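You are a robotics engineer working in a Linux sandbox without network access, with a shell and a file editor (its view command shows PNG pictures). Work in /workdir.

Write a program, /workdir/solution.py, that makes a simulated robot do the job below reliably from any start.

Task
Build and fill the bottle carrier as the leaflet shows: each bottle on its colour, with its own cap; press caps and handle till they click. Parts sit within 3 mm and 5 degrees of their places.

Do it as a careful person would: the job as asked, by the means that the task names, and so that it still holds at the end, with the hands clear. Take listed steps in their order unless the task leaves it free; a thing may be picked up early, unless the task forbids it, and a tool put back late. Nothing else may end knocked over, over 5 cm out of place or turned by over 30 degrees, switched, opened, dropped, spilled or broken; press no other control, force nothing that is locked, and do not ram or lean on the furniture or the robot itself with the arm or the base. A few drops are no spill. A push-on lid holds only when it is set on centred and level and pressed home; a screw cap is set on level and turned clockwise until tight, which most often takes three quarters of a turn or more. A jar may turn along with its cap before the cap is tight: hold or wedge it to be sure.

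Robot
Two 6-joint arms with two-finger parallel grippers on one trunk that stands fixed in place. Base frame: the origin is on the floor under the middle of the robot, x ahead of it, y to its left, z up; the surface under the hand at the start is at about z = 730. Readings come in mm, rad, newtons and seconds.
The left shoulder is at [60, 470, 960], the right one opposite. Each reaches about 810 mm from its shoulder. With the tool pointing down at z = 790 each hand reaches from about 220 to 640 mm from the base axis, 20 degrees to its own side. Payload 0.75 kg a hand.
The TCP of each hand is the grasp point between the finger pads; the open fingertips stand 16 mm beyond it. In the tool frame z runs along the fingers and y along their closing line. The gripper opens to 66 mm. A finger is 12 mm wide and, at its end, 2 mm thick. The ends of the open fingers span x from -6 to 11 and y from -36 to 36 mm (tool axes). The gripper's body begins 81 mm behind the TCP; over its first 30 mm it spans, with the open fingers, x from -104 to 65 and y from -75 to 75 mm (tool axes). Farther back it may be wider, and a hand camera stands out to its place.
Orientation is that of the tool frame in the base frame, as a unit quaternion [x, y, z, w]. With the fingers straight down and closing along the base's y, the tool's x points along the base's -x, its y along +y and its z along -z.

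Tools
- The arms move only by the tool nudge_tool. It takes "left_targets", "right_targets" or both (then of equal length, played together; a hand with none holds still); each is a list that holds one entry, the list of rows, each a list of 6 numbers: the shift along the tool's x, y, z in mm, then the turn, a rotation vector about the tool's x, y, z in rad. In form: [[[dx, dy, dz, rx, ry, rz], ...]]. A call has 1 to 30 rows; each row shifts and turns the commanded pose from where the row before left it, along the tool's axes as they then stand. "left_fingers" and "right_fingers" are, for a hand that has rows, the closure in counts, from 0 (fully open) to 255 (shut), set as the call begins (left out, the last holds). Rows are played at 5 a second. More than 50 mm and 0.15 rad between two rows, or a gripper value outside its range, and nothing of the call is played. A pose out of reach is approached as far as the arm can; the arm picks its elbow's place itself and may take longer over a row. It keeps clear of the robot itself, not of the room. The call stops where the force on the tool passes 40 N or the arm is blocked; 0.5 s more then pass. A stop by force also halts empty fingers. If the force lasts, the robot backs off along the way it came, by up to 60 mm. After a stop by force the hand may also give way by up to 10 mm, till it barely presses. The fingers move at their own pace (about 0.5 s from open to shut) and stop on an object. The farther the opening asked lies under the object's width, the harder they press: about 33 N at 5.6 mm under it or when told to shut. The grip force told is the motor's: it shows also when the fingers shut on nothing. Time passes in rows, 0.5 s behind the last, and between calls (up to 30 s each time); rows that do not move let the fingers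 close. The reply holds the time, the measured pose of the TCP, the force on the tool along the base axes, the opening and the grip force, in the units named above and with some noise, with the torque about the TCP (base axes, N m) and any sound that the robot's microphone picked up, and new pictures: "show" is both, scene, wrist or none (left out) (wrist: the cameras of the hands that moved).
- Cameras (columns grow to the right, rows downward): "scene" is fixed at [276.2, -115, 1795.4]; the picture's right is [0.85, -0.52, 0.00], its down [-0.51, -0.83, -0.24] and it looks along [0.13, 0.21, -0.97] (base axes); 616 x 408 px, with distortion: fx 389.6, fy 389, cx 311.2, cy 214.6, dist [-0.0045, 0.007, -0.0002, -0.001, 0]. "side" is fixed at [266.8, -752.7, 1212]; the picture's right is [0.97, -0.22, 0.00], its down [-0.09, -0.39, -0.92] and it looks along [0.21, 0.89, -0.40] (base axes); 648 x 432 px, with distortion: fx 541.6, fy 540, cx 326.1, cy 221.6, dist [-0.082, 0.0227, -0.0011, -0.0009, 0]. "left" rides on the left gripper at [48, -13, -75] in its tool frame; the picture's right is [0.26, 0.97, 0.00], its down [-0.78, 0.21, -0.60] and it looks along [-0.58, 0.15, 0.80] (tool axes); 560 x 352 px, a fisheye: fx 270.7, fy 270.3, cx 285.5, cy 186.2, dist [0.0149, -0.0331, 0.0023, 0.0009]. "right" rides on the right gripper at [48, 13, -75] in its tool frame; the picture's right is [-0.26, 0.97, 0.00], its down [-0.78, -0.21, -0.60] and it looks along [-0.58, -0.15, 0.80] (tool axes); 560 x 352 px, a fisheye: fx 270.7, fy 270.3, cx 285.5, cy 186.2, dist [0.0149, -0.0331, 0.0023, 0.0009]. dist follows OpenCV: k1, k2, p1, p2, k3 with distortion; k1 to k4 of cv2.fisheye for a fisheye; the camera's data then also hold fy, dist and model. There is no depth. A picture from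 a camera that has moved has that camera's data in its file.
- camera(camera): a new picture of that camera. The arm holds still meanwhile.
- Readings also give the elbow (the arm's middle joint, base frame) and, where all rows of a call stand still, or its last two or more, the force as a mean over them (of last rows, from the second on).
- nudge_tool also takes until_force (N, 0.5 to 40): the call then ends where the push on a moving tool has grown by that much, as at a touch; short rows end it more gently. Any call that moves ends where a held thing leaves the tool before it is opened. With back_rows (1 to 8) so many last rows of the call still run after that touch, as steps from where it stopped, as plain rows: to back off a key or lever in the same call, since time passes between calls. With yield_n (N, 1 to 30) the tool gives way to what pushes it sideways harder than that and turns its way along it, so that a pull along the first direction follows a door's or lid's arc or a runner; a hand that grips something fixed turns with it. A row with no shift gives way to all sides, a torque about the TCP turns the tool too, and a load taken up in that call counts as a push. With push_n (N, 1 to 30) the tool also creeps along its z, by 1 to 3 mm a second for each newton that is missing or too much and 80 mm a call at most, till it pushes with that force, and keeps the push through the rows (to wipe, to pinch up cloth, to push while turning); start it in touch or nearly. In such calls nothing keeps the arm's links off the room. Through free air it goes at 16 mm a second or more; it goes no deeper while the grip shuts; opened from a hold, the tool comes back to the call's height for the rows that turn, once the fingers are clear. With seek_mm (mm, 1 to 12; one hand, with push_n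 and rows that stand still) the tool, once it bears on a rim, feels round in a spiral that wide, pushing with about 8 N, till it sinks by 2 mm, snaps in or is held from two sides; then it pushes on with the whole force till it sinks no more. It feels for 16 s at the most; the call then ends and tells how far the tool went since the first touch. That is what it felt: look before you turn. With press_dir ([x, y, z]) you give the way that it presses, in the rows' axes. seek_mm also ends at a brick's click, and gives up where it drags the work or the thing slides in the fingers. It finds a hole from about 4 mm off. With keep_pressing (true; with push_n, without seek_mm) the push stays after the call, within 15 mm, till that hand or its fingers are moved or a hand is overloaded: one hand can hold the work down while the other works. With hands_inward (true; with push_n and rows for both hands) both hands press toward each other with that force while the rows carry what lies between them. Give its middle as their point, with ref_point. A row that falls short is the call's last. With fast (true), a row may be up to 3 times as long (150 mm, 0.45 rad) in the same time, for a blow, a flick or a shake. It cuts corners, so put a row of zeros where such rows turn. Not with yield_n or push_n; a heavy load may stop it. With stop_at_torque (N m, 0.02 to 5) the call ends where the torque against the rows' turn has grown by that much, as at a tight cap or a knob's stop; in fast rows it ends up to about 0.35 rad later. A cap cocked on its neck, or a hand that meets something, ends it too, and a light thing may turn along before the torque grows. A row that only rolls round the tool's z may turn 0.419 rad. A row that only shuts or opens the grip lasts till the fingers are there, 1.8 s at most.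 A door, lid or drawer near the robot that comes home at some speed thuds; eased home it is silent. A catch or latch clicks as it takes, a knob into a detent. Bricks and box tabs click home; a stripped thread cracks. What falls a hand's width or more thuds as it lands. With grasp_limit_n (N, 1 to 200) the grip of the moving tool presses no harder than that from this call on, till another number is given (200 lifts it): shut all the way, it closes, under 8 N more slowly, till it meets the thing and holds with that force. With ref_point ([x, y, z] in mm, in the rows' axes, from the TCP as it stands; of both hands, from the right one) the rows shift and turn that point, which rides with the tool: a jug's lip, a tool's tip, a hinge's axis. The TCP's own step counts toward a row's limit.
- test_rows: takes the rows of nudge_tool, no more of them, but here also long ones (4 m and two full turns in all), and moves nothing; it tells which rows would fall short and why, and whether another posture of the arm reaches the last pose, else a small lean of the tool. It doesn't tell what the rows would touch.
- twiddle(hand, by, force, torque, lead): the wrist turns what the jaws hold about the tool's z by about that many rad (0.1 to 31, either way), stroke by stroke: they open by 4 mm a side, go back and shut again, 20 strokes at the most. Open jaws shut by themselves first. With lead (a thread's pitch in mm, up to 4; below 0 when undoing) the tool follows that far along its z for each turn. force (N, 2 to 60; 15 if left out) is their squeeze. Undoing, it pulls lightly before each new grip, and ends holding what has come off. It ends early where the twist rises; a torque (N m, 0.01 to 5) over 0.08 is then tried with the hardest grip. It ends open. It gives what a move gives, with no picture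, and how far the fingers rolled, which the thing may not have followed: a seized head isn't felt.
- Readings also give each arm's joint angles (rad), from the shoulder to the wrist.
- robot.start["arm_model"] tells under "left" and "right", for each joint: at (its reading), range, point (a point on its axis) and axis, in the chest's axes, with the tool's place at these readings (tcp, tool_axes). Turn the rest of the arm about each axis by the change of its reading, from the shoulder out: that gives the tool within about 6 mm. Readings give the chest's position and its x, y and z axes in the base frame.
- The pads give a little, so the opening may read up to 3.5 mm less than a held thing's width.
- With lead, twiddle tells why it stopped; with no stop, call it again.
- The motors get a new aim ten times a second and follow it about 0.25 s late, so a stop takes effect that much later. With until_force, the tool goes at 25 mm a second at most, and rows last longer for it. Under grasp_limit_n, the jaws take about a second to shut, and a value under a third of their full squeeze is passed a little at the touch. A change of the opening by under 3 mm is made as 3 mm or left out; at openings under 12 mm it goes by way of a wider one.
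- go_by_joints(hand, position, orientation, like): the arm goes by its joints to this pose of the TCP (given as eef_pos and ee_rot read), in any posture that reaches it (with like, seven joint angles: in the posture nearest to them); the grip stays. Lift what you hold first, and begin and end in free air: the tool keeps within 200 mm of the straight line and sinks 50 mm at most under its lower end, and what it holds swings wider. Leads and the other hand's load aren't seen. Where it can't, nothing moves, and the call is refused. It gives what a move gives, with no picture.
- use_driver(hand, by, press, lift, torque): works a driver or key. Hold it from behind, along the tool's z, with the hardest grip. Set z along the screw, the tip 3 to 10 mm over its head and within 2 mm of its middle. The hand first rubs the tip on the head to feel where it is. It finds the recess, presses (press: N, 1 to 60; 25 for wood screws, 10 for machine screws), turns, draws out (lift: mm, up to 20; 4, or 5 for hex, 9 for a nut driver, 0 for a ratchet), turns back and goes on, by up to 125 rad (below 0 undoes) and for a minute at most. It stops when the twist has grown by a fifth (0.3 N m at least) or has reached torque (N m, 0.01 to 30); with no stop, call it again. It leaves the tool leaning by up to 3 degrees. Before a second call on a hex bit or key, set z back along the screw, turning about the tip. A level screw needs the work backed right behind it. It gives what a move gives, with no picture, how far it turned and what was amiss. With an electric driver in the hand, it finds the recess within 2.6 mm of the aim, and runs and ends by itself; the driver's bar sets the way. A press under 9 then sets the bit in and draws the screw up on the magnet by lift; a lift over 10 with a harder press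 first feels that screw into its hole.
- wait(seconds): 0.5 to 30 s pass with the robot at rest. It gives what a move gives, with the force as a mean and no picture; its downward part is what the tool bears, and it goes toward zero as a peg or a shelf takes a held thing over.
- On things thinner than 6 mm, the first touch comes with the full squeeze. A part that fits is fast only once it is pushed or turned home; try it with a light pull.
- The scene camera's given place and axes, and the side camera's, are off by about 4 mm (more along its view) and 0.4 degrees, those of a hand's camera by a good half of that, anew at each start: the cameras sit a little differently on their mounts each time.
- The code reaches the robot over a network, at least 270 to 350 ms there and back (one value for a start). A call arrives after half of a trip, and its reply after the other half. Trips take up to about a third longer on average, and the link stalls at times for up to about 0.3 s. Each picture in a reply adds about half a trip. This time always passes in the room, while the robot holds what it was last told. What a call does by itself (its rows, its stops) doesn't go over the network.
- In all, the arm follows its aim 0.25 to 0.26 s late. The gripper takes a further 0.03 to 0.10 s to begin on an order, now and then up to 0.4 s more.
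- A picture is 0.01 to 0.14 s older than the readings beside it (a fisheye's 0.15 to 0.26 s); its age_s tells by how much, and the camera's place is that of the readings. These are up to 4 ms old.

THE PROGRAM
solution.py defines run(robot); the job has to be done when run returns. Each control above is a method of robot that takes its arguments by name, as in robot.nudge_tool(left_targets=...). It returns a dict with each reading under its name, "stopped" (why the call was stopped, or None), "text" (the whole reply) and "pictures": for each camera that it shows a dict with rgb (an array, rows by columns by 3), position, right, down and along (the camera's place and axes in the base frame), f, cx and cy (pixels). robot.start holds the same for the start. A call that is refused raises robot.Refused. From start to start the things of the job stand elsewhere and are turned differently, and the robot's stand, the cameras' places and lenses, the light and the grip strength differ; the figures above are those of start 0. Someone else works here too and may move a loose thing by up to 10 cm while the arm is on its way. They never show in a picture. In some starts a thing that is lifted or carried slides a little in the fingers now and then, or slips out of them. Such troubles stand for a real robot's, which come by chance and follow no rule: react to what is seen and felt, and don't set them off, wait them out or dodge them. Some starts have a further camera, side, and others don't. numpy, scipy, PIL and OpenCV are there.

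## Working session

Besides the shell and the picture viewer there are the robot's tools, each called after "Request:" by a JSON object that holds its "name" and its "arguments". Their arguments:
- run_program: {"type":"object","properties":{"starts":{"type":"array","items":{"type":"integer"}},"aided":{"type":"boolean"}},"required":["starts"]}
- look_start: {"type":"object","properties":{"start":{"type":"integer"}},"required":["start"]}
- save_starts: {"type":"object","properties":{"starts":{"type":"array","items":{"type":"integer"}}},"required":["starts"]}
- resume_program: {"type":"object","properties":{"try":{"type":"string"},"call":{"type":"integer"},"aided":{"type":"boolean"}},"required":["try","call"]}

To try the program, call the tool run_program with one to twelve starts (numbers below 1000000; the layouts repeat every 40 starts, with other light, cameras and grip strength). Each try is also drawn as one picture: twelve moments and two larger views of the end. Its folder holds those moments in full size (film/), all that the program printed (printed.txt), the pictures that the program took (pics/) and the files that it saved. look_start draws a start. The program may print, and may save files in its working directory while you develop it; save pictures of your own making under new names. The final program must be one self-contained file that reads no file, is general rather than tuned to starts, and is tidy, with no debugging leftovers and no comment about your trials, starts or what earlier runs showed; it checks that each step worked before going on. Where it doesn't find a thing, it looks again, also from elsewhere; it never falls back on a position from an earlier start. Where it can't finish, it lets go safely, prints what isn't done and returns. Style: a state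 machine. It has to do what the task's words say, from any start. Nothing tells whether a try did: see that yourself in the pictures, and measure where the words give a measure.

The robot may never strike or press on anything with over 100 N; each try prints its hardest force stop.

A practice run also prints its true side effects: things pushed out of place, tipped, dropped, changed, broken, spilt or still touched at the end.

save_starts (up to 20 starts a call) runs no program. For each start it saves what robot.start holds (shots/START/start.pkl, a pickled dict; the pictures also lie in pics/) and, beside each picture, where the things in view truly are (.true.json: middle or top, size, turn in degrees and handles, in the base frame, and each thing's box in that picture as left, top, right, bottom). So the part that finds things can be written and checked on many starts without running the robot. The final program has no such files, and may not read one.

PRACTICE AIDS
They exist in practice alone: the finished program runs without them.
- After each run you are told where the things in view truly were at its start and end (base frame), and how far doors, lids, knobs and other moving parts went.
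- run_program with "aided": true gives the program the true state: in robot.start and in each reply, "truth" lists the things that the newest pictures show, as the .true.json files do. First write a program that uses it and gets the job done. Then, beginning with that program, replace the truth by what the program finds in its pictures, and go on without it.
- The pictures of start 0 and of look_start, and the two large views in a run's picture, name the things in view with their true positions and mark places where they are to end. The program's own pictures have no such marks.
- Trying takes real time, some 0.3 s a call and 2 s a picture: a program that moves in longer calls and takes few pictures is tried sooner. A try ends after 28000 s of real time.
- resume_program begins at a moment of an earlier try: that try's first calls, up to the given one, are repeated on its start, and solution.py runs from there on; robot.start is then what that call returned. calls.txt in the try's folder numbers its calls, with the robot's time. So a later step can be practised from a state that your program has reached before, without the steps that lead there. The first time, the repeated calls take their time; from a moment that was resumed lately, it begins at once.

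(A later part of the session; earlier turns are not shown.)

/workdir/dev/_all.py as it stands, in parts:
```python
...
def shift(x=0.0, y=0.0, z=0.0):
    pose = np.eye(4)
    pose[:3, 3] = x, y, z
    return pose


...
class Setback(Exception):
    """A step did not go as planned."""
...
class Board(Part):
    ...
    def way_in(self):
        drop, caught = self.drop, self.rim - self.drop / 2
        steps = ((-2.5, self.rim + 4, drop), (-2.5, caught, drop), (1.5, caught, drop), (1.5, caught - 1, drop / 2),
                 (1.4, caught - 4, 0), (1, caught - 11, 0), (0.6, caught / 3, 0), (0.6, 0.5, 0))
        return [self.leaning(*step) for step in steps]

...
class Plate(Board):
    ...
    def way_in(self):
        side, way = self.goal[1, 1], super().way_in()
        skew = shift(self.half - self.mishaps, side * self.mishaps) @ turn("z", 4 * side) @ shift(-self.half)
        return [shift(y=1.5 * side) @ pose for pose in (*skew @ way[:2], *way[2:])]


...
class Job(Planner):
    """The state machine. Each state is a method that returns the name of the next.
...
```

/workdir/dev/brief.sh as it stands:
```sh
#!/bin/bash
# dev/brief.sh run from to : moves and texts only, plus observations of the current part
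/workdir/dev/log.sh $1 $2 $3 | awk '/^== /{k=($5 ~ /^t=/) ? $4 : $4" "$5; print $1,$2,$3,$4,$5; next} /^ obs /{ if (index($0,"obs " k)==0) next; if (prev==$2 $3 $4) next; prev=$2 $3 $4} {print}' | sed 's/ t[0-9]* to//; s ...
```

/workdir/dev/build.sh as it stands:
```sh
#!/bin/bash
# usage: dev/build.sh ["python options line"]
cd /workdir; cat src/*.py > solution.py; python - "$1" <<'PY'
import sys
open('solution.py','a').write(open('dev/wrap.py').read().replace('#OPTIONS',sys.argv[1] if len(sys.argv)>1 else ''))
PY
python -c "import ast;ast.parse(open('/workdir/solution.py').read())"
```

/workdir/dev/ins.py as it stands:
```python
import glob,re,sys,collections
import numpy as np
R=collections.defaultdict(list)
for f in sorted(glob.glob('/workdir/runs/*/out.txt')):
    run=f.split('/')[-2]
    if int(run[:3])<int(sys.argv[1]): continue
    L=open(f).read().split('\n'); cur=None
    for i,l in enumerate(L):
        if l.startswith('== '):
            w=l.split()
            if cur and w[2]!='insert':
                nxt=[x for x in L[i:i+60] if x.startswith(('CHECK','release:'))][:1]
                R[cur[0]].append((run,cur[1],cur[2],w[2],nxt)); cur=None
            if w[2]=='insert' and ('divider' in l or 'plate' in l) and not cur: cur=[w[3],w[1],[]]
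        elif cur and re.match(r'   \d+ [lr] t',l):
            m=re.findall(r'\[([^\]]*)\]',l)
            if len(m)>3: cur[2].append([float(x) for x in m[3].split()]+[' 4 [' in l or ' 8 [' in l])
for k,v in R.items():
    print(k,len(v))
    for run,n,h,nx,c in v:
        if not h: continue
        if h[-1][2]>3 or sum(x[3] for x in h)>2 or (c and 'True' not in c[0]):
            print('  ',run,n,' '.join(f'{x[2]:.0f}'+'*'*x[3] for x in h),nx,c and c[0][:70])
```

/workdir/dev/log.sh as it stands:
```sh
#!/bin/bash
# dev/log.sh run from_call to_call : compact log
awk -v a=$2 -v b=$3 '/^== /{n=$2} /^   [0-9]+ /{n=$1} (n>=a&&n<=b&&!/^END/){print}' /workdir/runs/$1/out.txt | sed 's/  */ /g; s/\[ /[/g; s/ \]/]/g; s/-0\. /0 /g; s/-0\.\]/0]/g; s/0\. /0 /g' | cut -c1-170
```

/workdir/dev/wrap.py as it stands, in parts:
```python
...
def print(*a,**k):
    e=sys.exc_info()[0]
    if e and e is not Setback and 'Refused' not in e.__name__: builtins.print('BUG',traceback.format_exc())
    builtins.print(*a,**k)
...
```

Request:
{"name": "run_program", "arguments": {"starts": [62,12,102,1,2,15,16,25,28,31,23,19], "aided": true}}

```text
start 62: the program ran to its end; ended at 414 s after 207 calls; force stops 0; side effects: none; picture: runs/039_start62/film.png
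truly, at the start (base frame, mm): plywood carrier base middle [520.0, -7.0, 755.0], turned 140.0 degrees; long divider middle [580.0, -285.0, 766.0], turned -90.0 degrees; short divider middle [525.0, -240.0, 766.0], turned -90.0 degrees; short divider middle [470.0, -240.0, 766.0], turned -90.0 degrees; picnic name plate middle [495.0, -363.0, 765.0], turned -90.0 degrees; red juice bottle middle [588.0, 277.0, 789.0], turned -94.0 degrees; orange juice bottle middle [671.0, 347.0, 789.0], turned -94.0 degrees; yellow juice bottle middle [582.0, 202.0, 789.0], turned -94.0 degrees; green juice bottle middle [659.0, 196.0, 789.0], turned -94.0 degrees; blue juice bottle middle [594.0, 353.0, 789.0], turned -94.0 degrees; purple juice bottle middle [665.0, 272.0, 789.0], turned -94.0 degrees; red juice cap middle [520.0, 194.0, 744.0], turned -94.0 degrees; orange juice cap middle [475.0, 234.0, 744.0], turned -94.0 degrees; yellow juice cap middle [530.0, 334.0, 744.0], turned -94.0 degrees; green juice cap middle [485.0, 373.0, 744.0], turned -94.0 degrees; blue juice cap middle [525.0, 264.0, 744.0], turned -94.0 degrees
truly, at the end (base frame, mm): plywood carrier base middle [322.0, 28.0, 755.0], turned 92.0 degrees; long divider middle [317.0, 29.0, 767.0], turned -88.0 degrees; short divider middle [319.0, -4.0, 767.0], turned -178.0 degrees; short divider middle [317.0, 61.0, 767.0], turned -178.0 degrees; picnic name plate middle [392.0, 31.0, 771.0], turned 92.0 degrees; red juice bottle middle [588.0, 277.0, 789.0], turned -94.0 degrees; orange juice bottle middle [671.0, 347.0, 789.0], turned -94.0 degrees; yellow juice bottle middle [582.0, 202.0, 789.0], turned -94.0 degrees; green juice bottle middle [659.0, 196.0, 789.0], turned -94.0 degrees; blue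 juice bottle middle [594.0, 353.0, 789.0], turned -94.0 degrees; purple juice bottle middle [665.0, 272.0, 789.0], turned -94.0 degrees; red juice cap middle [520.0, 194.0, 744.0], turned -94.0 degrees; orange juice cap middle [475.0, 234.0, 744.0], turned -94.0 degrees; yellow juice cap middle [530.0, 334.0, 744.0], turned -94.0 degrees; green juice cap middle [485.0, 373.0, 744.0], turned -94.0 degrees; blue juice cap middle [525.0, 264.0, 744.0], turned -94.0 degrees

start 12: the program ran to its end; ended at 457 s after 235 calls; force stops 0; side effects: none; picture: runs/039_start12/film.png
truly, at the start (base frame, mm): plywood carrier base middle [496.0, -13.0, 755.0], turned 2.0 degrees; long divider middle [583.0, -297.0, 766.0], turned -95.0 degrees; short divider middle [532.0, -247.0, 766.0], turned -95.0 degrees; short divider middle [478.0, -243.0, 766.0], turned -95.0 degrees; picnic name plate middle [492.0, -367.0, 765.0], turned -95.0 degrees; red juice bottle middle [575.0, 275.0, 789.0], turned -90.0 degrees; orange juice bottle middle [652.0, 351.0, 789.0], turned -90.0 degrees; yellow juice bottle middle [575.0, 199.0, 789.0], turned -90.0 degrees; green juice bottle middle [652.0, 199.0, 789.0], turned -90.0 degrees; blue juice bottle middle [575.0, 351.0, 789.0], turned -90.0 degrees; purple juice bottle middle [652.0, 275.0, 789.0], turned -90.0 degrees; red juice cap middle [513.0, 187.0, 744.0], turned -90.0 degrees; orange juice cap middle [384.0, 135.0, 738.0], turned -31.0 degrees; yellow juice cap middle [513.0, 327.0, 744.0], turned -90.0 degrees; green juice cap middle [429.0, 424.0, 738.0], turned -97.0 degrees; blue juice cap middle [456.0, 356.0, 744.0], turned -121.0 degrees
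truly, at the end (base frame, mm): plywood carrier base middle [327.0, -5.0, 755.0], turned 87.0 degrees; long divider middle [322.0, -4.0, 767.0], turned -93.0 degrees; short divider middle [320.0, -37.0, 767.0], turned 177.0 degrees; short divider middle [324.0, 28.0, 767.0], turned 177.0 degrees; picnic name plate middle [397.0, -7.0, 771.0], turned 87.0 degrees; red juice bottle middle [575.0, 275.0, 789.0], turned -90.0 degrees; orange juice bottle middle [652.0, 351.0, 789.0], turned -90.0 degrees; yellow juice bottle middle [575.0, 199.0, 789.0], turned -90.0 degrees; green juice bottle middle [652.0, 199.0, 789.0], turned -90.0 degrees; blue juice bottle middle [575.0, 351.0, 789.0], turned -90.0 degrees; purple juice bottle middle [652.0, 275.0, 789.0], turned -90.0 degrees; red juice cap middle [513.0, 187.0, 744.0], turned -90.0 degrees; orange juice cap middle [384.0, 135.0, 738.0], turned -31.0 degrees; yellow juice cap middle [513.0, 327.0, 744.0], turned -90.0 degrees; green juice cap middle [429.0, 424.0, 738.0], turned -97.0 degrees; blue juice cap middle [456.0, 356.0, 744.0], turned -121.0 degrees

start 102: the program ran to its end; ended at 396 s after 195 calls; force stops 0; side effects: none; picture: runs/039_start102/film.png
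truly, at the start (base frame, mm): plywood carrier base middle [520.0, -7.0, 755.0], turned 140.0 degrees; long divider middle [580.0, -285.0, 766.0], turned -90.0 degrees; short divider middle [525.0, -240.0, 766.0], turned -90.0 degrees; short divider middle [470.0, -240.0, 766.0], turned -90.0 degrees; picnic name plate middle [495.0, -363.0, 765.0], turned -90.0 degrees; red juice bottle middle [588.0, 277.0, 789.0], turned -94.0 degrees; orange juice bottle middle [670.0, 348.0, 789.0], turned -94.0 degrees; yellow juice bottle middle [582.0, 202.0, 789.0], turned -94.0 degrees; green juice bottle middle [659.0, 196.0, 789.0], turned -94.0 degrees; blue juice bottle middle [594.0, 353.0, 789.0], turned -94.0 degrees; purple juice bottle middle [665.0, 272.0, 789.0], turned -94.0 degrees; red juice cap middle [520.0, 194.0, 744.0], turned -94.0 degrees; orange juice cap middle [475.0, 234.0, 744.0], turned -94.0 degrees; yellow juice cap middle [530.0, 334.0, 744.0], turned -94.0 degrees; green juice cap middle [485.0, 373.0, 744.0], turned -94.0 degrees; blue juice cap middle [525.0, 264.0, 744.0], turned -94.0 degrees
truly, at the end (base frame, mm): plywood carrier base middle [320.0, 23.0, 755.0], turned 92.0 degrees; long divider middle [316.0, 23.0, 767.0], turned -88.0 degrees; short divider middle [317.0, -10.0, 767.0], turned -178.0 degrees; short divider middle [315.0, 55.0, 767.0], turned -178.0 degrees; picnic name plate middle [390.0, 26.0, 771.0], turned 92.0 degrees; red juice bottle middle [588.0, 277.0, 789.0], turned -94.0 degrees; orange juice bottle middle [670.0, 348.0, 789.0], turned -94.0 degrees; yellow juice bottle middle [582.0, 202.0, 789.0], turned -94.0 degrees; green juice bottle middle [659.0, 196.0, 789.0], turned -94.0 degrees;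 blue juice bottle middle [594.0, 353.0, 789.0], turned -94.0 degrees; purple juice bottle middle [665.0, 272.0, 789.0], turned -94.0 degrees; red juice cap middle [520.0, 194.0, 744.0], turned -94.0 degrees; orange juice cap middle [475.0, 234.0, 744.0], turned -94.0 degrees; yellow juice cap middle [530.0, 334.0, 744.0], turned -94.0 degrees; green juice cap middle [485.0, 373.0, 744.0], turned -94.0 degrees; blue juice cap middle [525.0, 264.0, 744.0], turned -94.0 degrees

start 1: the program ran to its end; ended at 384 s after 189 calls; force stops 0; side effects: none; picture: runs/039_start1/film.png
truly, at the start (base frame, mm): plywood carrier base middle [578.0, 63.0, 755.0], turned 5.0 degrees; long divider middle [584.0, -193.0, 766.0], turned -96.0 degrees; short divider middle [533.0, -143.0, 766.0], turned -96.0 degrees; short divider middle [479.0, -138.0, 766.0], turned -96.0 degrees; picnic name plate middle [491.0, -262.0, 765.0], turned -96.0 degrees; red juice bottle middle [575.0, 375.0, 789.0], turned -90.0 degrees; orange juice bottle middle [652.0, 451.0, 789.0], turned -90.0 degrees; yellow juice bottle middle [575.0, 299.0, 789.0], turned -90.0 degrees; green juice bottle middle [652.0, 299.0, 789.0], turned -90.0 degrees; blue juice bottle middle [575.0, 451.0, 789.0], turned -90.0 degrees; purple juice bottle middle [652.0, 375.0, 789.0], turned -90.0 degrees; red juice cap middle [497.0, 299.0, 744.0], turned 107.0 degrees; orange juice cap middle [377.0, 278.0, 738.0], turned 72.0 degrees; yellow juice cap middle [517.0, 463.0, 744.0], turned 97.0 degrees; green juice cap middle [465.0, 463.0, 744.0], turned -90.0 degrees; blue juice cap middle [513.0, 357.0, 744.0], turned -90.0 degrees
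truly, at the end (base frame, mm): plywood carrier base middle [317.0, 35.0, 755.0], turned 89.0 degrees; long divider middle [312.0, 35.0, 767.0], turned -91.0 degrees; short divider middle [312.0, 3.0, 767.0], turned 179.0 degrees; short divider middle [312.0, 67.0, 767.0], turned 178.0 degrees; picnic name plate middle [386.0, 33.0, 771.0], turned 89.0 degrees; red juice bottle middle [575.0, 375.0, 789.0], turned -90.0 degrees; orange juice bottle middle [652.0, 451.0, 789.0], turned -90.0 degrees; yellow juice bottle middle [575.0, 299.0, 789.0], turned -90.0 degrees; green juice bottle middle [652.0, 299.0, 789.0], turned -90.0 degrees; blue juice bottle middle [575.0, 451.0, 789.0], turned -90.0 degrees; purple juice bottle middle [652.0, 375.0, 789.0], turned -90.0 degrees; red juice cap middle [497.0, 299.0, 744.0], turned 107.0 degrees; orange juice cap middle [377.0, 278.0, 738.0], turned 72.0 degrees; yellow juice cap middle [517.0, 463.0, 744.0], turned 97.0 degrees; green juice cap middle [465.0, 463.0, 744.0], turned -90.0 degrees; blue juice cap middle [513.0, 357.0, 744.0], turned -90.0 degrees

start 2: the program ran to its end; ended at 439 s after 212 calls; force stops 0; side effects: none; picture: runs/039_start2/film.png
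truly, at the start (base frame, mm): plywood carrier base middle [530.0, 72.0, 755.0], turned -173.0 degrees; long divider middle [521.0, -169.0, 766.0], turned -91.0 degrees; short divider middle [467.0, -123.0, 766.0], turned -91.0 degrees; short divider middle [412.0, -122.0, 766.0], turned -91.0 degrees; picnic name plate middle [435.0, -246.0, 765.0], turned -91.0 degrees; red juice bottle middle [525.0, 375.0, 789.0], turned -90.0 degrees; orange juice bottle middle [602.0, 451.0, 789.0], turned -90.0 degrees; yellow juice bottle middle [525.0, 299.0, 789.0], turned -90.0 degrees; green juice bottle middle [602.0, 299.0, 789.0], turned -90.0 degrees; blue juice bottle middle [525.0, 451.0, 789.0], turned -90.0 degrees; purple juice bottle middle [602.0, 375.0, 789.0], turned -90.0 degrees; red juice cap middle [463.0, 287.0, 744.0], turned -90.0 degrees; orange juice cap middle [239.0, 312.0, 738.0], turned 112.0 degrees; yellow juice cap middle [463.0, 427.0, 744.0], turned -90.0 degrees; green juice cap middle [415.0, 463.0, 744.0], turned -90.0 degrees; blue juice cap middle [463.0, 357.0, 744.0], turned -90.0 degrees
truly, at the end (base frame, mm): plywood carrier base middle [290.0, 35.0, 755.0], turned 89.0 degrees; long divider middle [285.0, 34.0, 767.0], turned -91.0 degrees; short divider middle [285.0, 3.0, 767.0], turned 179.0 degrees; short divider middle [285.0, 67.0, 767.0], turned 179.0 degrees; picnic name plate middle [361.0, 34.0, 771.0], turned 89.0 degrees; red juice bottle middle [525.0, 375.0, 789.0], turned -90.0 degrees; orange juice bottle middle [602.0, 451.0, 789.0], turned -90.0 degrees; yellow juice bottle middle [525.0, 299.0, 789.0], turned -90.0 degrees; green juice bottle middle [602.0, 299.0, 789.0], turned -90.0 degrees; blue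 juice bottle middle [525.0, 451.0, 789.0], turned -90.0 degrees; purple juice bottle middle [602.0, 375.0, 789.0], turned -90.0 degrees; red juice cap middle [463.0, 287.0, 744.0], turned -90.0 degrees; orange juice cap middle [239.0, 312.0, 738.0], turned 112.0 degrees; yellow juice cap middle [463.0, 427.0, 744.0], turned -90.0 degrees; green juice cap middle [415.0, 463.0, 744.0], turned -90.0 degrees; blue juice cap middle [463.0, 357.0, 744.0], turned -90.0 degrees

start 15: the program ran to its end; ended at 390 s after 204 calls; force stops 0; side effects: none; picture: runs/039_start15/film.png
truly, at the start (base frame, mm): plywood carrier base middle [494.0, 21.0, 755.0], turned 175.0 degrees; long divider middle [586.0, -261.0, 766.0], turned -91.0 degrees; short divider middle [532.0, -215.0, 766.0], turned -91.0 degrees; short divider middle [477.0, -214.0, 766.0], turned -91.0 degrees; picnic name plate middle [499.0, -337.0, 765.0], turned -91.0 degrees; red juice bottle middle [587.0, 279.0, 789.0], turned -92.0 degrees; orange juice bottle middle [666.0, 352.0, 789.0], turned -92.0 degrees; yellow juice bottle middle [585.0, 203.0, 789.0], turned -92.0 degrees; green juice bottle middle [662.0, 201.0, 789.0], turned -92.0 degrees; blue juice bottle middle [585.0, 365.0, 789.0], turned -8.0 degrees; purple juice bottle middle [664.0, 276.0, 789.0], turned -92.0 degrees; red juice cap middle [522.0, 192.0, 744.0], turned -92.0 degrees; orange juice cap middle [367.0, 178.0, 738.0], turned 60.0 degrees; yellow juice cap middle [526.0, 332.0, 744.0], turned -92.0 degrees; green juice cap middle [479.0, 370.0, 744.0], turned -92.0 degrees; blue juice cap middle [524.0, 262.0, 744.0], turned -92.0 degrees
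truly, at the end (base frame, mm): plywood carrier base middle [327.0, 17.0, 755.0], turned 98.0 degrees; long divider middle [324.0, 16.0, 767.0], turned -82.0 degrees; short divider middle [328.0, -16.0, 767.0], turned -172.0 degrees; short divider middle [319.0, 48.0, 767.0], turned -172.0 degrees; picnic name plate middle [398.0, 27.0, 771.0], turned 98.0 degrees; red juice bottle middle [587.0, 279.0, 789.0], turned -92.0 degrees; orange juice bottle middle [666.0, 352.0, 789.0], turned -92.0 degrees; yellow juice bottle middle [585.0, 203.0, 789.0], turned -92.0 degrees; green juice bottle middle [662.0, 201.0, 789.0], turned -92.0 degrees; blue juice bottle middle [585.0, 365.0, 789.0], turned -8.0 degrees; purple juice bottle middle [664.0, 276.0, 789.0], turned -92.0 degrees; red juice cap middle [522.0, 192.0, 744.0], turned -92.0 degrees; orange juice cap middle [367.0, 178.0, 738.0], turned 60.0 degrees; yellow juice cap middle [526.0, 332.0, 744.0], turned -92.0 degrees; green juice cap middle [479.0, 370.0, 744.0], turned -92.0 degrees; blue juice cap middle [524.0, 262.0, 744.0], turned -92.0 degrees

start 16: the program ran to its end; ended at 418 s after 195 calls; force stops 0; side effects: none; picture: runs/039_start16/film.png
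truly, at the start (base frame, mm): plywood carrier base middle [461.0, 15.0, 755.0], turned 26.0 degrees; long divider middle [588.0, -301.0, 766.0], turned -96.0 degrees; short divider middle [538.0, -250.0, 766.0], turned -96.0 degrees; short divider middle [483.0, -244.0, 766.0], turned -96.0 degrees; picnic name plate middle [495.0, -369.0, 765.0], turned -96.0 degrees; red juice bottle middle [580.0, 292.0, 789.0], turned -87.0 degrees; orange juice bottle middle [653.0, 372.0, 789.0], turned -87.0 degrees; yellow juice bottle middle [584.0, 216.0, 789.0], turned -87.0 degrees; green juice bottle middle [661.0, 221.0, 789.0], turned -87.0 degrees; blue juice bottle middle [576.0, 368.0, 789.0], turned -87.0 degrees; purple juice bottle middle [657.0, 296.0, 789.0], turned -87.0 degrees; red juice cap middle [523.0, 201.0, 744.0], turned -87.0 degrees; orange juice cap middle [455.0, 294.0, 744.0], turned -120.0 degrees; yellow juice cap middle [515.0, 341.0, 744.0], turned -87.0 degrees; green juice cap middle [465.0, 374.0, 744.0], turned -87.0 degrees; blue juice cap middle [519.0, 271.0, 744.0], turned -87.0 degrees
truly, at the end (base frame, mm): plywood carrier base middle [325.0, 23.0, 755.0], turned 88.0 degrees; long divider middle [321.0, 22.0, 767.0], turned -92.0 degrees; short divider middle [319.0, -10.0, 767.0], turned 177.0 degrees; short divider middle [322.0, 54.0, 767.0], turned 178.0 degrees; picnic name plate middle [395.0, 20.0, 771.0], turned 88.0 degrees; red juice bottle middle [580.0, 292.0, 789.0], turned -87.0 degrees; orange juice bottle middle [653.0, 372.0, 789.0], turned -87.0 degrees; yellow juice bottle middle [584.0, 216.0, 789.0], turned -87.0 degrees; green juice bottle middle [661.0, 221.0, 789.0], turned -87.0 degrees; blue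 juice bottle middle [576.0, 368.0, 789.0], turned -87.0 degrees; purple juice bottle middle [657.0, 296.0, 789.0], turned -87.0 degrees; red juice cap middle [523.0, 201.0, 744.0], turned -87.0 degrees; orange juice cap middle [455.0, 294.0, 744.0], turned -120.0 degrees; yellow juice cap middle [515.0, 341.0, 744.0], turned -87.0 degrees; green juice cap middle [465.0, 374.0, 744.0], turned -87.0 degrees; blue juice cap middle [519.0, 271.0, 744.0], turned -87.0 degrees

start 25: the program ran to its end; ended at 395 s after 202 calls; force stops 0; side effects: none; picture: runs/039_start25/film.png
truly, at the start (base frame, mm): plywood carrier base middle [486.0, -3.0, 755.0], turned 160.0 degrees; long divider middle [532.0, -268.0, 766.0], turned -90.0 degrees; short divider middle [477.0, -223.0, 766.0], turned -90.0 degrees; short divider middle [422.0, -222.0, 766.0], turned -90.0 degrees; picnic name plate middle [446.0, -345.0, 765.0], turned -90.0 degrees; red juice bottle middle [525.0, 275.0, 789.0], turned -90.0 degrees; orange juice bottle middle [602.0, 351.0, 789.0], turned -90.0 degrees; yellow juice bottle middle [525.0, 199.0, 789.0], turned -90.0 degrees; green juice bottle middle [602.0, 199.0, 789.0], turned -90.0 degrees; blue juice bottle middle [525.0, 351.0, 789.0], turned -90.0 degrees; purple juice bottle middle [602.0, 275.0, 789.0], turned -90.0 degrees; red juice cap middle [463.0, 187.0, 744.0], turned -90.0 degrees; orange juice cap middle [405.0, 195.0, 744.0], turned -157.0 degrees; yellow juice cap middle [463.0, 327.0, 744.0], turned -90.0 degrees; green juice cap middle [415.0, 363.0, 744.0], turned -90.0 degrees; blue juice cap middle [463.0, 257.0, 744.0], turned -90.0 degrees
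truly, at the end (base frame, mm): plywood carrier base middle [314.0, 19.0, 755.0], turned 92.0 degrees; long divider middle [310.0, 19.0, 767.0], turned -88.0 degrees; short divider middle [311.0, -13.0, 767.0], turned -178.0 degrees; short divider middle [309.0, 51.0, 767.0], turned -178.0 degrees; picnic name plate middle [384.0, 22.0, 771.0], turned 92.0 degrees; red juice bottle middle [525.0, 275.0, 789.0], turned -90.0 degrees; orange juice bottle middle [602.0, 351.0, 789.0], turned -90.0 degrees; yellow juice bottle middle [525.0, 199.0, 789.0], turned -90.0 degrees; green juice bottle middle [602.0, 199.0, 789.0], turned -90.0 degrees; blue juice bottle middle [525.0, 351.0, 789.0], turned -90.0 degrees; purple juice bottle middle [602.0, 275.0, 789.0], turned -90.0 degrees; red juice cap middle [463.0, 187.0, 744.0], turned -90.0 degrees; orange juice cap middle [405.0, 195.0, 744.0], turned -157.0 degrees; yellow juice cap middle [463.0, 327.0, 744.0], turned -90.0 degrees; green juice cap middle [415.0, 363.0, 744.0], turned -90.0 degrees; blue juice cap middle [463.0, 257.0, 744.0], turned -90.0 degrees

start 28: the program ran to its end; ended at 422 s after 201 calls; force stops 0; side effects: none; picture: runs/039_start28/film.png
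truly, at the start (base frame, mm): plywood carrier base middle [514.0, -5.0, 755.0], turned 7.0 degrees; long divider middle [588.0, -283.0, 766.0], turned -93.0 degrees; short divider middle [535.0, -236.0, 766.0], turned -93.0 degrees; short divider middle [480.0, -233.0, 766.0], turned -93.0 degrees; picnic name plate middle [499.0, -357.0, 765.0], turned -93.0 degrees; red juice bottle middle [575.0, 275.0, 789.0], turned -90.0 degrees; orange juice bottle middle [652.0, 351.0, 789.0], turned -90.0 degrees; yellow juice bottle middle [565.0, 189.0, 789.0], turned -61.0 degrees; green juice bottle middle [652.0, 199.0, 789.0], turned -90.0 degrees; blue juice bottle middle [575.0, 351.0, 789.0], turned -90.0 degrees; purple juice bottle middle [652.0, 275.0, 789.0], turned -90.0 degrees; red juice cap middle [498.0, 190.0, 744.0], turned -1.0 degrees; orange juice cap middle [374.0, 147.0, 738.0], turned -106.0 degrees; yellow juice cap middle [497.0, 429.0, 739.0], turned -90.0 degrees; green juice cap middle [495.0, 335.0, 744.0], turned 8.0 degrees; blue juice cap middle [513.0, 257.0, 744.0], turned -90.0 degrees
truly, at the end (base frame, mm): plywood carrier base middle [321.0, 4.0, 755.0], turned 88.0 degrees; long divider middle [316.0, 4.0, 767.0], turned -92.0 degrees; short divider middle [315.0, -28.0, 767.0], turned 178.0 degrees; short divider middle [317.0, 36.0, 767.0], turned 178.0 degrees; picnic name plate middle [391.0, 3.0, 771.0], turned 88.0 degrees; red juice bottle middle [575.0, 275.0, 789.0], turned -90.0 degrees; orange juice bottle middle [652.0, 351.0, 789.0], turned -90.0 degrees; yellow juice bottle middle [565.0, 189.0, 789.0], turned -61.0 degrees; green juice bottle middle [652.0, 199.0, 789.0], turned -90.0 degrees; blue juice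 bottle middle [575.0, 351.0, 789.0], turned -90.0 degrees; purple juice bottle middle [652.0, 275.0, 789.0], turned -90.0 degrees; red juice cap middle [498.0, 190.0, 744.0], turned -1.0 degrees; orange juice cap middle [374.0, 147.0, 738.0], turned -106.0 degrees; yellow juice cap middle [497.0, 429.0, 739.0], turned -90.0 degrees; green juice cap middle [495.0, 335.0, 744.0], turned 8.0 degrees; blue juice cap middle [513.0, 257.0, 744.0], turned -90.0 degrees

start 31: the program ran to its end; ended at 408 s after 195 calls; force stops 0; side effects: none; picture: runs/039_start31/film.png
truly, at the start (base frame, mm): plywood carrier base middle [512.0, 22.0, 755.0], turned 171.0 degrees; long divider middle [521.0, -285.0, 766.0], turned -91.0 degrees; short divider middle [466.0, -239.0, 766.0], turned -91.0 degrees; short divider middle [411.0, -238.0, 766.0], turned -91.0 degrees; picnic name plate middle [434.0, -362.0, 765.0], turned -91.0 degrees; red juice bottle middle [545.0, 294.0, 789.0], turned -88.0 degrees; orange juice bottle middle [620.0, 373.0, 789.0], turned -88.0 degrees; yellow juice bottle middle [548.0, 218.0, 789.0], turned -88.0 degrees; green juice bottle middle [625.0, 221.0, 789.0], turned -88.0 degrees; blue juice bottle middle [543.0, 370.0, 789.0], turned -88.0 degrees; purple juice bottle middle [622.0, 297.0, 789.0], turned -88.0 degrees; red juice cap middle [487.0, 204.0, 744.0], turned -88.0 degrees; orange juice cap middle [300.0, 151.0, 738.0], turned -34.0 degrees; yellow juice cap middle [482.0, 344.0, 744.0], turned -88.0 degrees; green juice cap middle [423.0, 354.0, 744.0], turned -171.0 degrees; blue juice cap middle [484.0, 274.0, 744.0], turned -88.0 degrees
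truly, at the end (base frame, mm): plywood carrier base middle [318.0, -8.0, 755.0], turned 94.0 degrees; long divider middle [314.0, -8.0, 767.0], turned -86.0 degrees; short divider middle [315.0, -40.0, 767.0], turned -176.0 degrees; short divider middle [312.0, 24.0, 767.0], turned -177.0 degrees; picnic name plate middle [387.0, -2.0, 771.0], turned 94.0 degrees; red juice bottle middle [545.0, 294.0, 789.0], turned -88.0 degrees; orange juice bottle middle [620.0, 373.0, 789.0], turned -88.0 degrees; yellow juice bottle middle [548.0, 218.0, 789.0], turned -88.0 degrees; green juice bottle middle [625.0, 221.0, 789.0], turned -88.0 degrees; blue juice bottle middle [543.0, 370.0, 789.0], turned -88.0 degrees; purple juice bottle middle [622.0, 297.0, 789.0], turned -88.0 degrees; red juice cap middle [487.0, 204.0, 744.0], turned -88.0 degrees; orange juice cap middle [300.0, 151.0, 738.0], turned -34.0 degrees; yellow juice cap middle [482.0, 344.0, 744.0], turned -88.0 degrees; green juice cap middle [423.0, 354.0, 744.0], turned -171.0 degrees; blue juice cap middle [484.0, 274.0, 744.0], turned -88.0 degrees

start 23: the program ran to its end; ended at 393 s after 195 calls; force stops 0; side effects: none; picture: runs/039_start23/film.png
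truly, at the start (base frame, mm): plywood carrier base middle [497.0, 48.0, 755.0], turned -159.0 degrees; long divider middle [535.0, -244.0, 766.0], turned -97.0 degrees; short divider middle [486.0, -192.0, 766.0], turned -97.0 degrees; short divider middle [431.0, -186.0, 766.0], turned -97.0 degrees; picnic name plate middle [441.0, -311.0, 765.0], turned -97.0 degrees; red juice bottle middle [525.0, 325.0, 789.0], turned -90.0 degrees; orange juice bottle middle [602.0, 401.0, 789.0], turned -90.0 degrees; yellow juice bottle middle [525.0, 249.0, 789.0], turned -90.0 degrees; green juice bottle middle [602.0, 249.0, 789.0], turned -90.0 degrees; blue juice bottle middle [525.0, 401.0, 789.0], turned -90.0 degrees; purple juice bottle middle [602.0, 325.0, 789.0], turned -90.0 degrees; red juice cap middle [463.0, 237.0, 744.0], turned -90.0 degrees; orange juice cap middle [306.0, 311.0, 738.0], turned 7.0 degrees; yellow juice cap middle [428.0, 401.0, 744.0], turned 22.0 degrees; green juice cap middle [382.0, 475.0, 738.0], turned 100.0 degrees; blue juice cap middle [463.0, 307.0, 744.0], turned -90.0 degrees
truly, at the end (base frame, mm): plywood carrier base middle [305.0, 22.0, 755.0], turned -90.0 degrees; long divider middle [309.0, 22.0, 767.0], turned -90.0 degrees; short divider middle [310.0, 54.0, 767.0], turned -180.0 degrees; short divider middle [309.0, -11.0, 767.0], turned -180.0 degrees; picnic name plate middle [235.0, 21.0, 771.0], turned -90.0 degrees; red juice bottle middle [525.0, 325.0, 789.0], turned -90.0 degrees; orange juice bottle middle [602.0, 401.0, 789.0], turned -90.0 degrees; yellow juice bottle middle [525.0, 249.0, 789.0], turned -90.0 degrees; green juice bottle middle [602.0, 249.0, 789.0], turned -90.0 degrees;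 blue juice bottle middle [525.0, 401.0, 789.0], turned -90.0 degrees; purple juice bottle middle [602.0, 325.0, 789.0], turned -90.0 degrees; red juice cap middle [463.0, 237.0, 744.0], turned -90.0 degrees; orange juice cap middle [306.0, 311.0, 738.0], turned 7.0 degrees; yellow juice cap middle [428.0, 401.0, 744.0], turned 22.0 degrees; green juice cap middle [382.0, 475.0, 738.0], turned 100.0 degrees; blue juice cap middle [463.0, 307.0, 744.0], turned -90.0 degrees

start 19: the program ran to its end; ended at 382 s after 191 calls; force stops 0; side effects: none; picture: runs/039_start19/film.png
truly, at the start (base frame, mm): plywood carrier base middle [577.0, 72.0, 755.0], turned -166.0 degrees; long divider middle [580.0, -185.0, 766.0], turned -90.0 degrees; short divider middle [525.0, -140.0, 766.0], turned -90.0 degrees; short divider middle [470.0, -140.0, 766.0], turned -90.0 degrees; picnic name plate middle [495.0, -263.0, 765.0], turned -90.0 degrees; red juice bottle middle [575.0, 375.0, 789.0], turned -90.0 degrees; orange juice bottle middle [652.0, 451.0, 789.0], turned -90.0 degrees; yellow juice bottle middle [575.0, 299.0, 789.0], turned -90.0 degrees; green juice bottle middle [652.0, 299.0, 789.0], turned -90.0 degrees; blue juice bottle middle [575.0, 451.0, 789.0], turned -90.0 degrees; purple juice bottle middle [652.0, 375.0, 789.0], turned -90.0 degrees; red juice cap middle [513.0, 287.0, 744.0], turned -90.0 degrees; orange juice cap middle [467.0, 235.0, 738.0], turned -176.0 degrees; yellow juice cap middle [513.0, 427.0, 744.0], turned -90.0 degrees; green juice cap middle [462.0, 430.0, 744.0], turned 82.0 degrees; blue juice cap middle [513.0, 357.0, 744.0], turned -90.0 degrees
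truly, at the end (base frame, mm): plywood carrier base middle [304.0, 26.0, 755.0], turned -91.0 degrees; long divider middle [308.0, 26.0, 767.0], turned -91.0 degrees; short divider middle [309.0, 58.0, 767.0], turned 179.0 degrees; short divider middle [308.0, -7.0, 767.0], turned 179.0 degrees; picnic name plate middle [234.0, 26.0, 771.0], turned -91.0 degrees; red juice bottle middle [575.0, 375.0, 789.0], turned -90.0 degrees; orange juice bottle middle [652.0, 451.0, 789.0], turned -90.0 degrees; yellow juice bottle middle [575.0, 299.0, 789.0], turned -90.0 degrees; green juice bottle middle [652.0, 299.0, 789.0], turned -90.0 degrees; blue juice bottle middle [575.0, 451.0, 789.0], turned -90.0 degrees; purple juice bottle middle [652.0, 375.0, 789.0], turned -90.0 degrees; red juice cap middle [513.0, 287.0, 744.0], turned -90.0 degrees; orange juice cap middle [467.0, 235.0, 738.0], turned -176.0 degrees; yellow juice cap middle [513.0, 427.0, 744.0], turned -90.0 degrees; green juice cap middle [462.0, 430.0, 744.0], turned 82.0 degrees; blue juice cap middle [513.0, 357.0, 744.0], turned -90.0 degrees
```

```bash
cd /workdir; cat src/*.py > solution.py; for r in runs/039_*; do r=${r#runs/}; echo -n "$r: "; grep "^== " runs/$r/out.txt | awk '$3=="carry"||$3=="press"||$3=="locate"{printf "%s:%s-%s ",$2,substr($3,1,2),substr($4,1,2)}'; grep -v "^ \|^==\|^END\|^CHECK.* True " runs/$r/out.txt | tr '\n' ';' | cut -c1-250; echo; done; python dev/ins.py 39; grep -h "CHECK name" runs/039_*/out.txt
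```

```text
039_start1: 70:ca-lo 103:ca-sh 135:ca-sh 165:ca-na 
039_start102: 75:ca-lo 105:ca-sh 138:ca-sh 171:ca-na 
039_start12: 75:ca-lo 115:ca-lo 149:ca-sh 178:ca-sh 208:ca-na CHECK long divider False False [  7.9  -1.8  21.5  -0.1 -13.9  -0.6] ;

039_start15: 75:ca-lo 111:ca-sh 143:ca-sh 179:ca-na 
039_start16: 77:ca-lo 108:ca-sh 138:ca-sh 172:ca-na 
039_start19: 71:ca-lo 105:ca-sh 135:ca-sh 168:ca-na 
039_start2: 86:ca-lo 123:ca-sh 156:ca-sh 191:ca-na 
039_start23: 73:ca-lo 106:ca-sh 139:ca-sh 171:ca-na 
039_start25: 75:ca-lo 107:ca-sh 139:ca-sh 173:ca-na 
039_start28: 79:ca-lo 113:ca-sh 146:ca-sh 179:ca-na 
039_start31: 70:ca-lo 102:ca-sh 137:ca-sh 170:ca-na 
039_start62: 90:ca-lo 120:ca-sh 153:ca-sh 187:ca-na 
long 13
   039_start12 85 53 53 53 47 44* 42 38 33 32* 25 12 4 4* 4* 4 release CHECK long divider False False [  7.9  -1.8  21.5  -0.1 -13.9  -0.6] 
short 24
name 12
CHECK name plate True False [ 0.5  0.6 -0.4 -0.2  0.3 -0.2] 
CHECK name plate True False [-0.2  0.4 -0.2 -0.4  0.5 -0.2] 
CHECK name plate True False [ 0.5 -0.5 -0.5 -0.3  0.5 -0.4] 
CHECK name plate True False [-0.  -0.6 -0.2  0.2  0.3 -0.2] 
CHECK name plate True False [ 0.7  0.2 -0.4 -0.3  0.1 -0.3] 
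CHECK name plate True False [ 0.7  0.4  0.6 -0.1 -0.8 -0.1] 
CHECK name plate True False [ 0.6 -0.4 -0.4  1.5  0.5 -0.1] 
CHECK name plate True False [ 0.2  0.6 -0.4  0.  -0.3 -0.1] 
CHECK name plate True False [ 0.1  0.2 -0.4 -0.5  0.1 -0. ] 
CHECK name plate True False [ 0.4 -0.9 -0.4 -1.1  0.3 -0.3] 
CHECK name plate True False [ 0.4  0.2 -0.3 -0.3 -0.1 -0.4] 
CHECK name plate True False [ 0.4  0.3 -0.3 -0.4 -0.2 -0.1] 
```

```bash
cd /workdir; dev/brief.sh 039_start12 75 135 | cut -c1-110; for r in 028_start22 029_start29 027_start7; do echo $r; dev/log.sh $r 60 120 | awk '/== .* insert long/{p=1} /release long/{p=0} p' | grep -v obs | sed 's/ t[0-9]* to//' | tail -11 | cut -c1-100; done
```

```text
 75 r [582 -367 825] err [-0.7 0.3 -2.3] 0.6d F [4 -1 -3] 
== 75 carry long divider
 77 r [314 -84 860] err [-0.6 -0.2 -0.3] 0.4d F [0 0 1] [2 0.7 79.7]
 79 l [250 32 905] err [-0.4 -0.6 0.4] 0.3d F [-1 2 1] 
 obs long divider 0081l+0082r q=0.82 [2 1 -2.4 0.1 -1 0]
 83 r [312 -83 840] err [-0.8 -0.4 -0.8] 0.5d F [0 0 2] [1.4 0.8 58.1]
 obs long divider 0084l+0085r q=0.91 [-1.2 0.1 2.3 0.1 0.8 0.1]
== 85 insert long divider
 86 r [312 -84 834] err [0 -1.7 -1.6] 0.3d F [0 0 2] [0.4 -0.4 52.8]
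 87 r [312 -84 834] err [-0.8 -0.8 -1.7] 0.3d F [1 1 1] [1.4 0.5 52.9]
 88 r [312 -84 834] err [-1 -0.6 -1.6] 0.3d F [0 -1 1] [1.6 0.7 53]
 89 r [312 -84 822] err [1.1 2.3 3] 1.2d F [-3 -2 2] [5.2 -1.5 46.7]
 90 r [312 -84 822] err [1.5 2.2 1.1] 1.0d F [-2 -2 1] 4 [4.9 -1.7 44.5]
 91 r [312 -88 822] err [-0.6 0.5 -0.3] 0.2d F [3 2 -4] [-1.4 0.8 42.1]
 92 r [312 -86 821] err [-0.6 0.7 0.7] 0.2d F [-1 -1 -5] [-0.9 0.9 38.3]
 93 r [312 -83 817] err [0.6 0.1 2.3] 0.5d F [-2 -4 0] [-1 -0.7 33.3]
 94 r [312 -83 817] err [0.2 -0.1 1.6] 0.4d F [-2 -2 -1] 4 [-1.5 -0.2 32.1]
 95 r [312 -83 810] err [1 -0.7 1.2] 0.4d F [-3 -6 3] [-1.4 -1 24.9]
 96 r [312 -83 798] err [1.8 -0.7 1] 0.2d F [-3 -6 3] [-1.2 -1.9 12.5]
 97 r [312 -83 787] err [1.5 1.7 3] 0.4d F [-1 -2 4] [1.4 -1.4 3.8]
 98 r [312 -83 787] err [2.3 2.5 2.8] 0.6d F [-3 -2 8] 4 [2.4 -2.4 3.9]
 99 r [312 -83 787] err [2.4 2.6 2.8] 0.7d F [-2 -3 14] 8 [2.6 -2.3 4.1]
 100 r [312 -83 790] err [2.3 2.8 -0.1] 0.6d F [-1 -2 2] [2.8 -2 3.9]
== 100 release long divider
 101 r fingers 189 w 16.8 F 0.2
 102 r [313 -79 848] err [-0.5 -0.7 -0.2] 0.3d F [3 2 -3] 
 obs long divider 0103l+0104r q=0.46 [-1.1 2.1 0.3 1.7 -0.3 0.4]
== 104 check long divider
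CHECK long divider False False [7.9 -1.8 21.5 -0.1 -13.9 -0.6] 
== 104 choose long divider
== 104 grasp long divider
 106 l [300 330 1000] err [-0.5 0.2 -0.7] 0.1d F [3 -1 0] 
 108 r [319 -25 885] err [0 -0.6 -0.8] 0.3d F [-3 -5 -1] 
 obs long divider 0109r q=0.89 [0.3 -0.1 0.1 -0.1 0 0.1]
 110 r [319 -19 832] err [-0.5 -0.6 -0.2] 0.4d F [0 1 1] 
 obs long divider 0111r q=0.91 [0.3 0 0 -0.1 0 0]
 112 r [319 -17 810] err [-1.8 -2.4 -2.2] 0.7d F [0 -1 1] 
 113 r [319 -17 810] err [-0.5 0.5 -1.8] 0.2d F [0 -2 1] 
 114 r fingers 254 w 3.8 F 33.2
 115 r [319 -15 848] err [-0.2 0.3 -1] 0.1d F [1 0 -3] [7.5 -1.3 60.4]
== 115 carry long divider
 116 r [318 -12 869] err [-0.2 -0.3 -0.5] 0.1d F [-3 -5 0] [1.9 0.2 79.5]
 118 l [439 82 907] err [0.5 0.8 -2.4] 0.4d F [-7 4 0] 
 obs long divider 0120l+0121r q=0.91 [-0.8 0.1 0 0.5 -0.1 -0.1]
 122 r [318 -13 849] err [-0.5 -0.4 -0.6] 0.3d F [0 1 2] [1.7 0.6 58.8]
 obs long divider 0123l+0124r q=0.92 [-0.1 0 0 0 0 0]
== 124 insert long divider
 125 r [318 -13 844] err [-0.8 -0.7 -1] 0.3d F [0 1 2] [1.4 0.9 53.5]
 126 r [318 -13 844] err [1.1 -1.1 -2.4] 0.3d F [1 0 0] [1.1 -1.1 52.1]
 127 r [318 -13 844] err [0.5 -1.1 -2.7] 0.2d F [1 2 0] [1.1 -0.5 51.8]
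 128 r [318 -13 844] err [-0.4 -0.4 -3.2] 0.6d F [-2 -1 0] [1.9 0.6 51.4]
 129 r [318 -13 832] err [0.9 1.5 0.1] 0.8d F [1 1 2] [4.2 -0.8 42.7]
 130 r [318 -17 832] err [-0.8 1.1 0.4] 0.7d F [4 7 -2] [-0.4 1 43.1]
 131 r [318 -14 827] err [-0.1 0.2 -0.2] 0.1d F [-4 -5 0] [-1.4 0.2 37.3]
 132 r [318 -12 820] err [0.3 -0.1 -0.2] 0.2d F [-4 -6 0] [-1.6 -0.3 30.3]
 133 r [318 -11 813] err [0.8 2 1.8] 0.5d F [-3 -4 2] [1.2 -1 25.4]
 134 r [318 -11 801] err [-0.3 0.3 -1.1] 0.3d F [2 2 1] [-0.3 0.2 10.5]
 135 r [318 -11 790] err [-0.2 0.6 -0.4] 0.1d F [0 2 3] [0 0.2 0.1]
== 135 release long divider
028_start22
 90 r [329. -48. 829.] err [0.5 0.3 -1.7] 0.6d F [-3. -2. 0] [2.1 -0.4 52.2]
 91 r [329. -48. 817.] err [0.3 0.4 0.4] 0.6d F [-2. -2. 3.] [2.3 -0.3 42.2]
 92 r [329. -52. 817.] err [-1.3 0.8 -1.] 0.6d F [3. 4. -4.] [-1.2 1.4 41.]
 93 r [329. -51. 815.] err [-0.3 -0.5 0.6] 0.4d F [0 0 -4.] [-2.3 0.7 37.7]
 94 r [329. -49. 812.] err [-0.1 -0.7 0.9] 0.3d F [-1. -1. -2.] [-2.2 0.5 31.2]
 95 r [329. -48. 805.] err [1. -1. -0.1] 0.6d F [-1. -2. 1.] [-2.4 -1.1 22.9]
 96 r [329. -48. 793.] err [0.9 -0.9 -1.9] 0.8d F [-3. -1. 1.] [-2. -0.9 8.8]
 97 r [329. -48. 782.] err [0.7 0.4 3.4] 0.3d F [-7. -8. 12.] [-0.4 -0.6 3.8]
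 98 r [329. -48. 782.] err [1. 0.6 3.6] 0.3d F [-6. -8. 14.] 4 [-0.1 -0.8 4.2]
 99 r [329. -48. 782.] err [1.1 0.6 3.6] 0.3d F [-5. -8. 20.] 8 [-0.1 -0.9 4.2]
 100 r [329. -48. 785.] err [1. 0.7 -0.1] 0.3d F [-3. -5. 8.] [0 -0.9 4.1]
029_start29
 84 r [313. -56. 831.] err [-0.6 -0.2 -2.3] 0.4d F [0 0 1.] [-1.7 -0.9 51.7]
 85 r [313. -56. 819.] err [-1.4 0 -0.2] 0.5d F [0 1. 2.] [-2.2 -1.9 42.4]
 86 r [313. -60 819.] err [-0.8 1.8 0.4] 0.6d F [4. 2. -3.] [0 -1.3 43.2]
 87 r [313. -58. 817.] err [-0.7 1. 0.5] 0.1d F [-1. 2. -3.] [0.6 -0.7 38.]
 88 r [313. -56. 814.] err [-0.5 0.9 -0.1] 0.5d F [0 0 -3.] [0.8 -0.6 29.8]
 89 r [313. -55. 807.] err [-0.7 0.7 -1.1] 0.7d F [-2. -2. 2.] [0.7 -0.7 21.8]
 90 r [313. -55. 795.] err [-0.6 0.1 -1.3] 0.7d F [-2. -1. 2.] [0.8 -0.8 9.7]
 91 r [313. -55. 784.] err [0.2 1.6 3.6] 0.3d F [-5. -8. 10.] [-1.1 0.1 4.3]
 92 r [313. -55. 784.] err [0.5 1.7 3.6] 0.3d F [-6. -11. 17.] 4 [-1.3 0.3 4.4]
 93 r [313. -55. 784.] err [0.4 1.6 3.6] 0.4d F [-5. -6. 18.] 8 [-1.1 -0.1 4.3]
 94 r [313. -55. 787.] err [0.5 1.8 0.] 0.4d F [-2. -3. 5.] [-1.3 0.1 4.4]
027_start7
 104 r [310 -63. 832.] err [-0.4 -0.6 -2.3] 0.4d F [-1. -1. 1.] [-1.4 -0.2 52.1]
 105 r [310 -63. 820.] err [0.4 1.9 0.9] 0.5d F [-3. -2. 2.] [-4.3 0.5 44.]
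 106 r [310 -67. 820.] err [-1. 1.8 -1.2] 0.3d F [2. 3. -4.] [0.1 -0.7 41.3]
 107 r [310 -65. 819.] err [-0.1 0.8 -1.] 0.5d F [-1. 2. -3.] [1. 0.2 36.1]
 108 r [310 -63. 815.] err [0.1 0.4 0.4] 0.3d F [-2. -1. -3.] [1.1 0.3 30.8]
 109 r [310 -62. 808.] err [-0.5 -0.1 -1.] 0.4d F [-1. -1. 2.] [1.4 -0.2 22.1]
 110 r [310 -62. 796.] err [-0.6 -0.6 -1.7] 0.3d F [-2. -1. 2.] [1.3 -0.6 9.6]
 111 r [310 -62. 785.] err [0.4 1.2 2.7] 0.3d F [-6. -7. 11.] [-0.8 0.5 3.4]
 112 r [310 -62. 785.] err [0.5 1.4 2.7] 0.4d F [-5. -10 16.] 4 [-1. 0.6 3.5]
 113 r [310 -62. 785.] err [0.6 1.3 2.7] 0.4d F [-5. -8. 19.] 8 [-0.9 0.8 3.4]
 114 r [310 -62. 788.] err [0.6 1.3 -0.1] 0.5d F [-4. -8. 9.] [-0.7 0.7 3.2]
```

```bash
cd /workdir; cat > dev/faults.py <<'E'
OVERLAY=True
FAULT={}
def _fault(p):
    if id(p) not in FAULT:
        odds={Plate:(.35,.4,.25,0),LongDivider:(.15,.2,.15,.5),ShortDivider:(.15,.15,.1,.6),Cap:(.15,0,.1,.75),Handle:(.6,0,.2,.2),Bottle:(0,0,.05,.95)}[type(p)]
        FAULT[id(p)]=str(RNG.choice(['rim','drop','review','none'],p=odds))
        if FAULT[id(p)]!='none': print('FAULT',p.name,FAULT[id(p)])
    return FAULT[id(p)]
_ins=Job.insert
def _insert(self):
    p=self.part; f=_fault(p); way=p.way_in()
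    if f=='rim':
        off=shift(y=-4*p.goal[1,1]) if isinstance(p,Plate) else shift(x=6) if isinstance(p,Board) else shift(y=7)
        p.way_in=lambda:[off@w for w in way]
    if f=='drop': p.way_in=lambda:way[:2]; p.mishaps=3
    try: s=_ins(self)
    finally: p.__dict__.pop('way_in',None)
    if f in('rim','drop') and s!='insert': FAULT[id(p)]='none'
    return s
Job.insert=_insert
_rev=Job.review
def _review(self,p):
    if _fault(p)=='review' and not p.clicked: FAULT[id(p)]='none'; raise Setback('emulated poor review')
    _rev(self,p)
Job.review=_review
E
dev/build.sh "$(cat dev/faults.py)"
```

```text
(no output)
```

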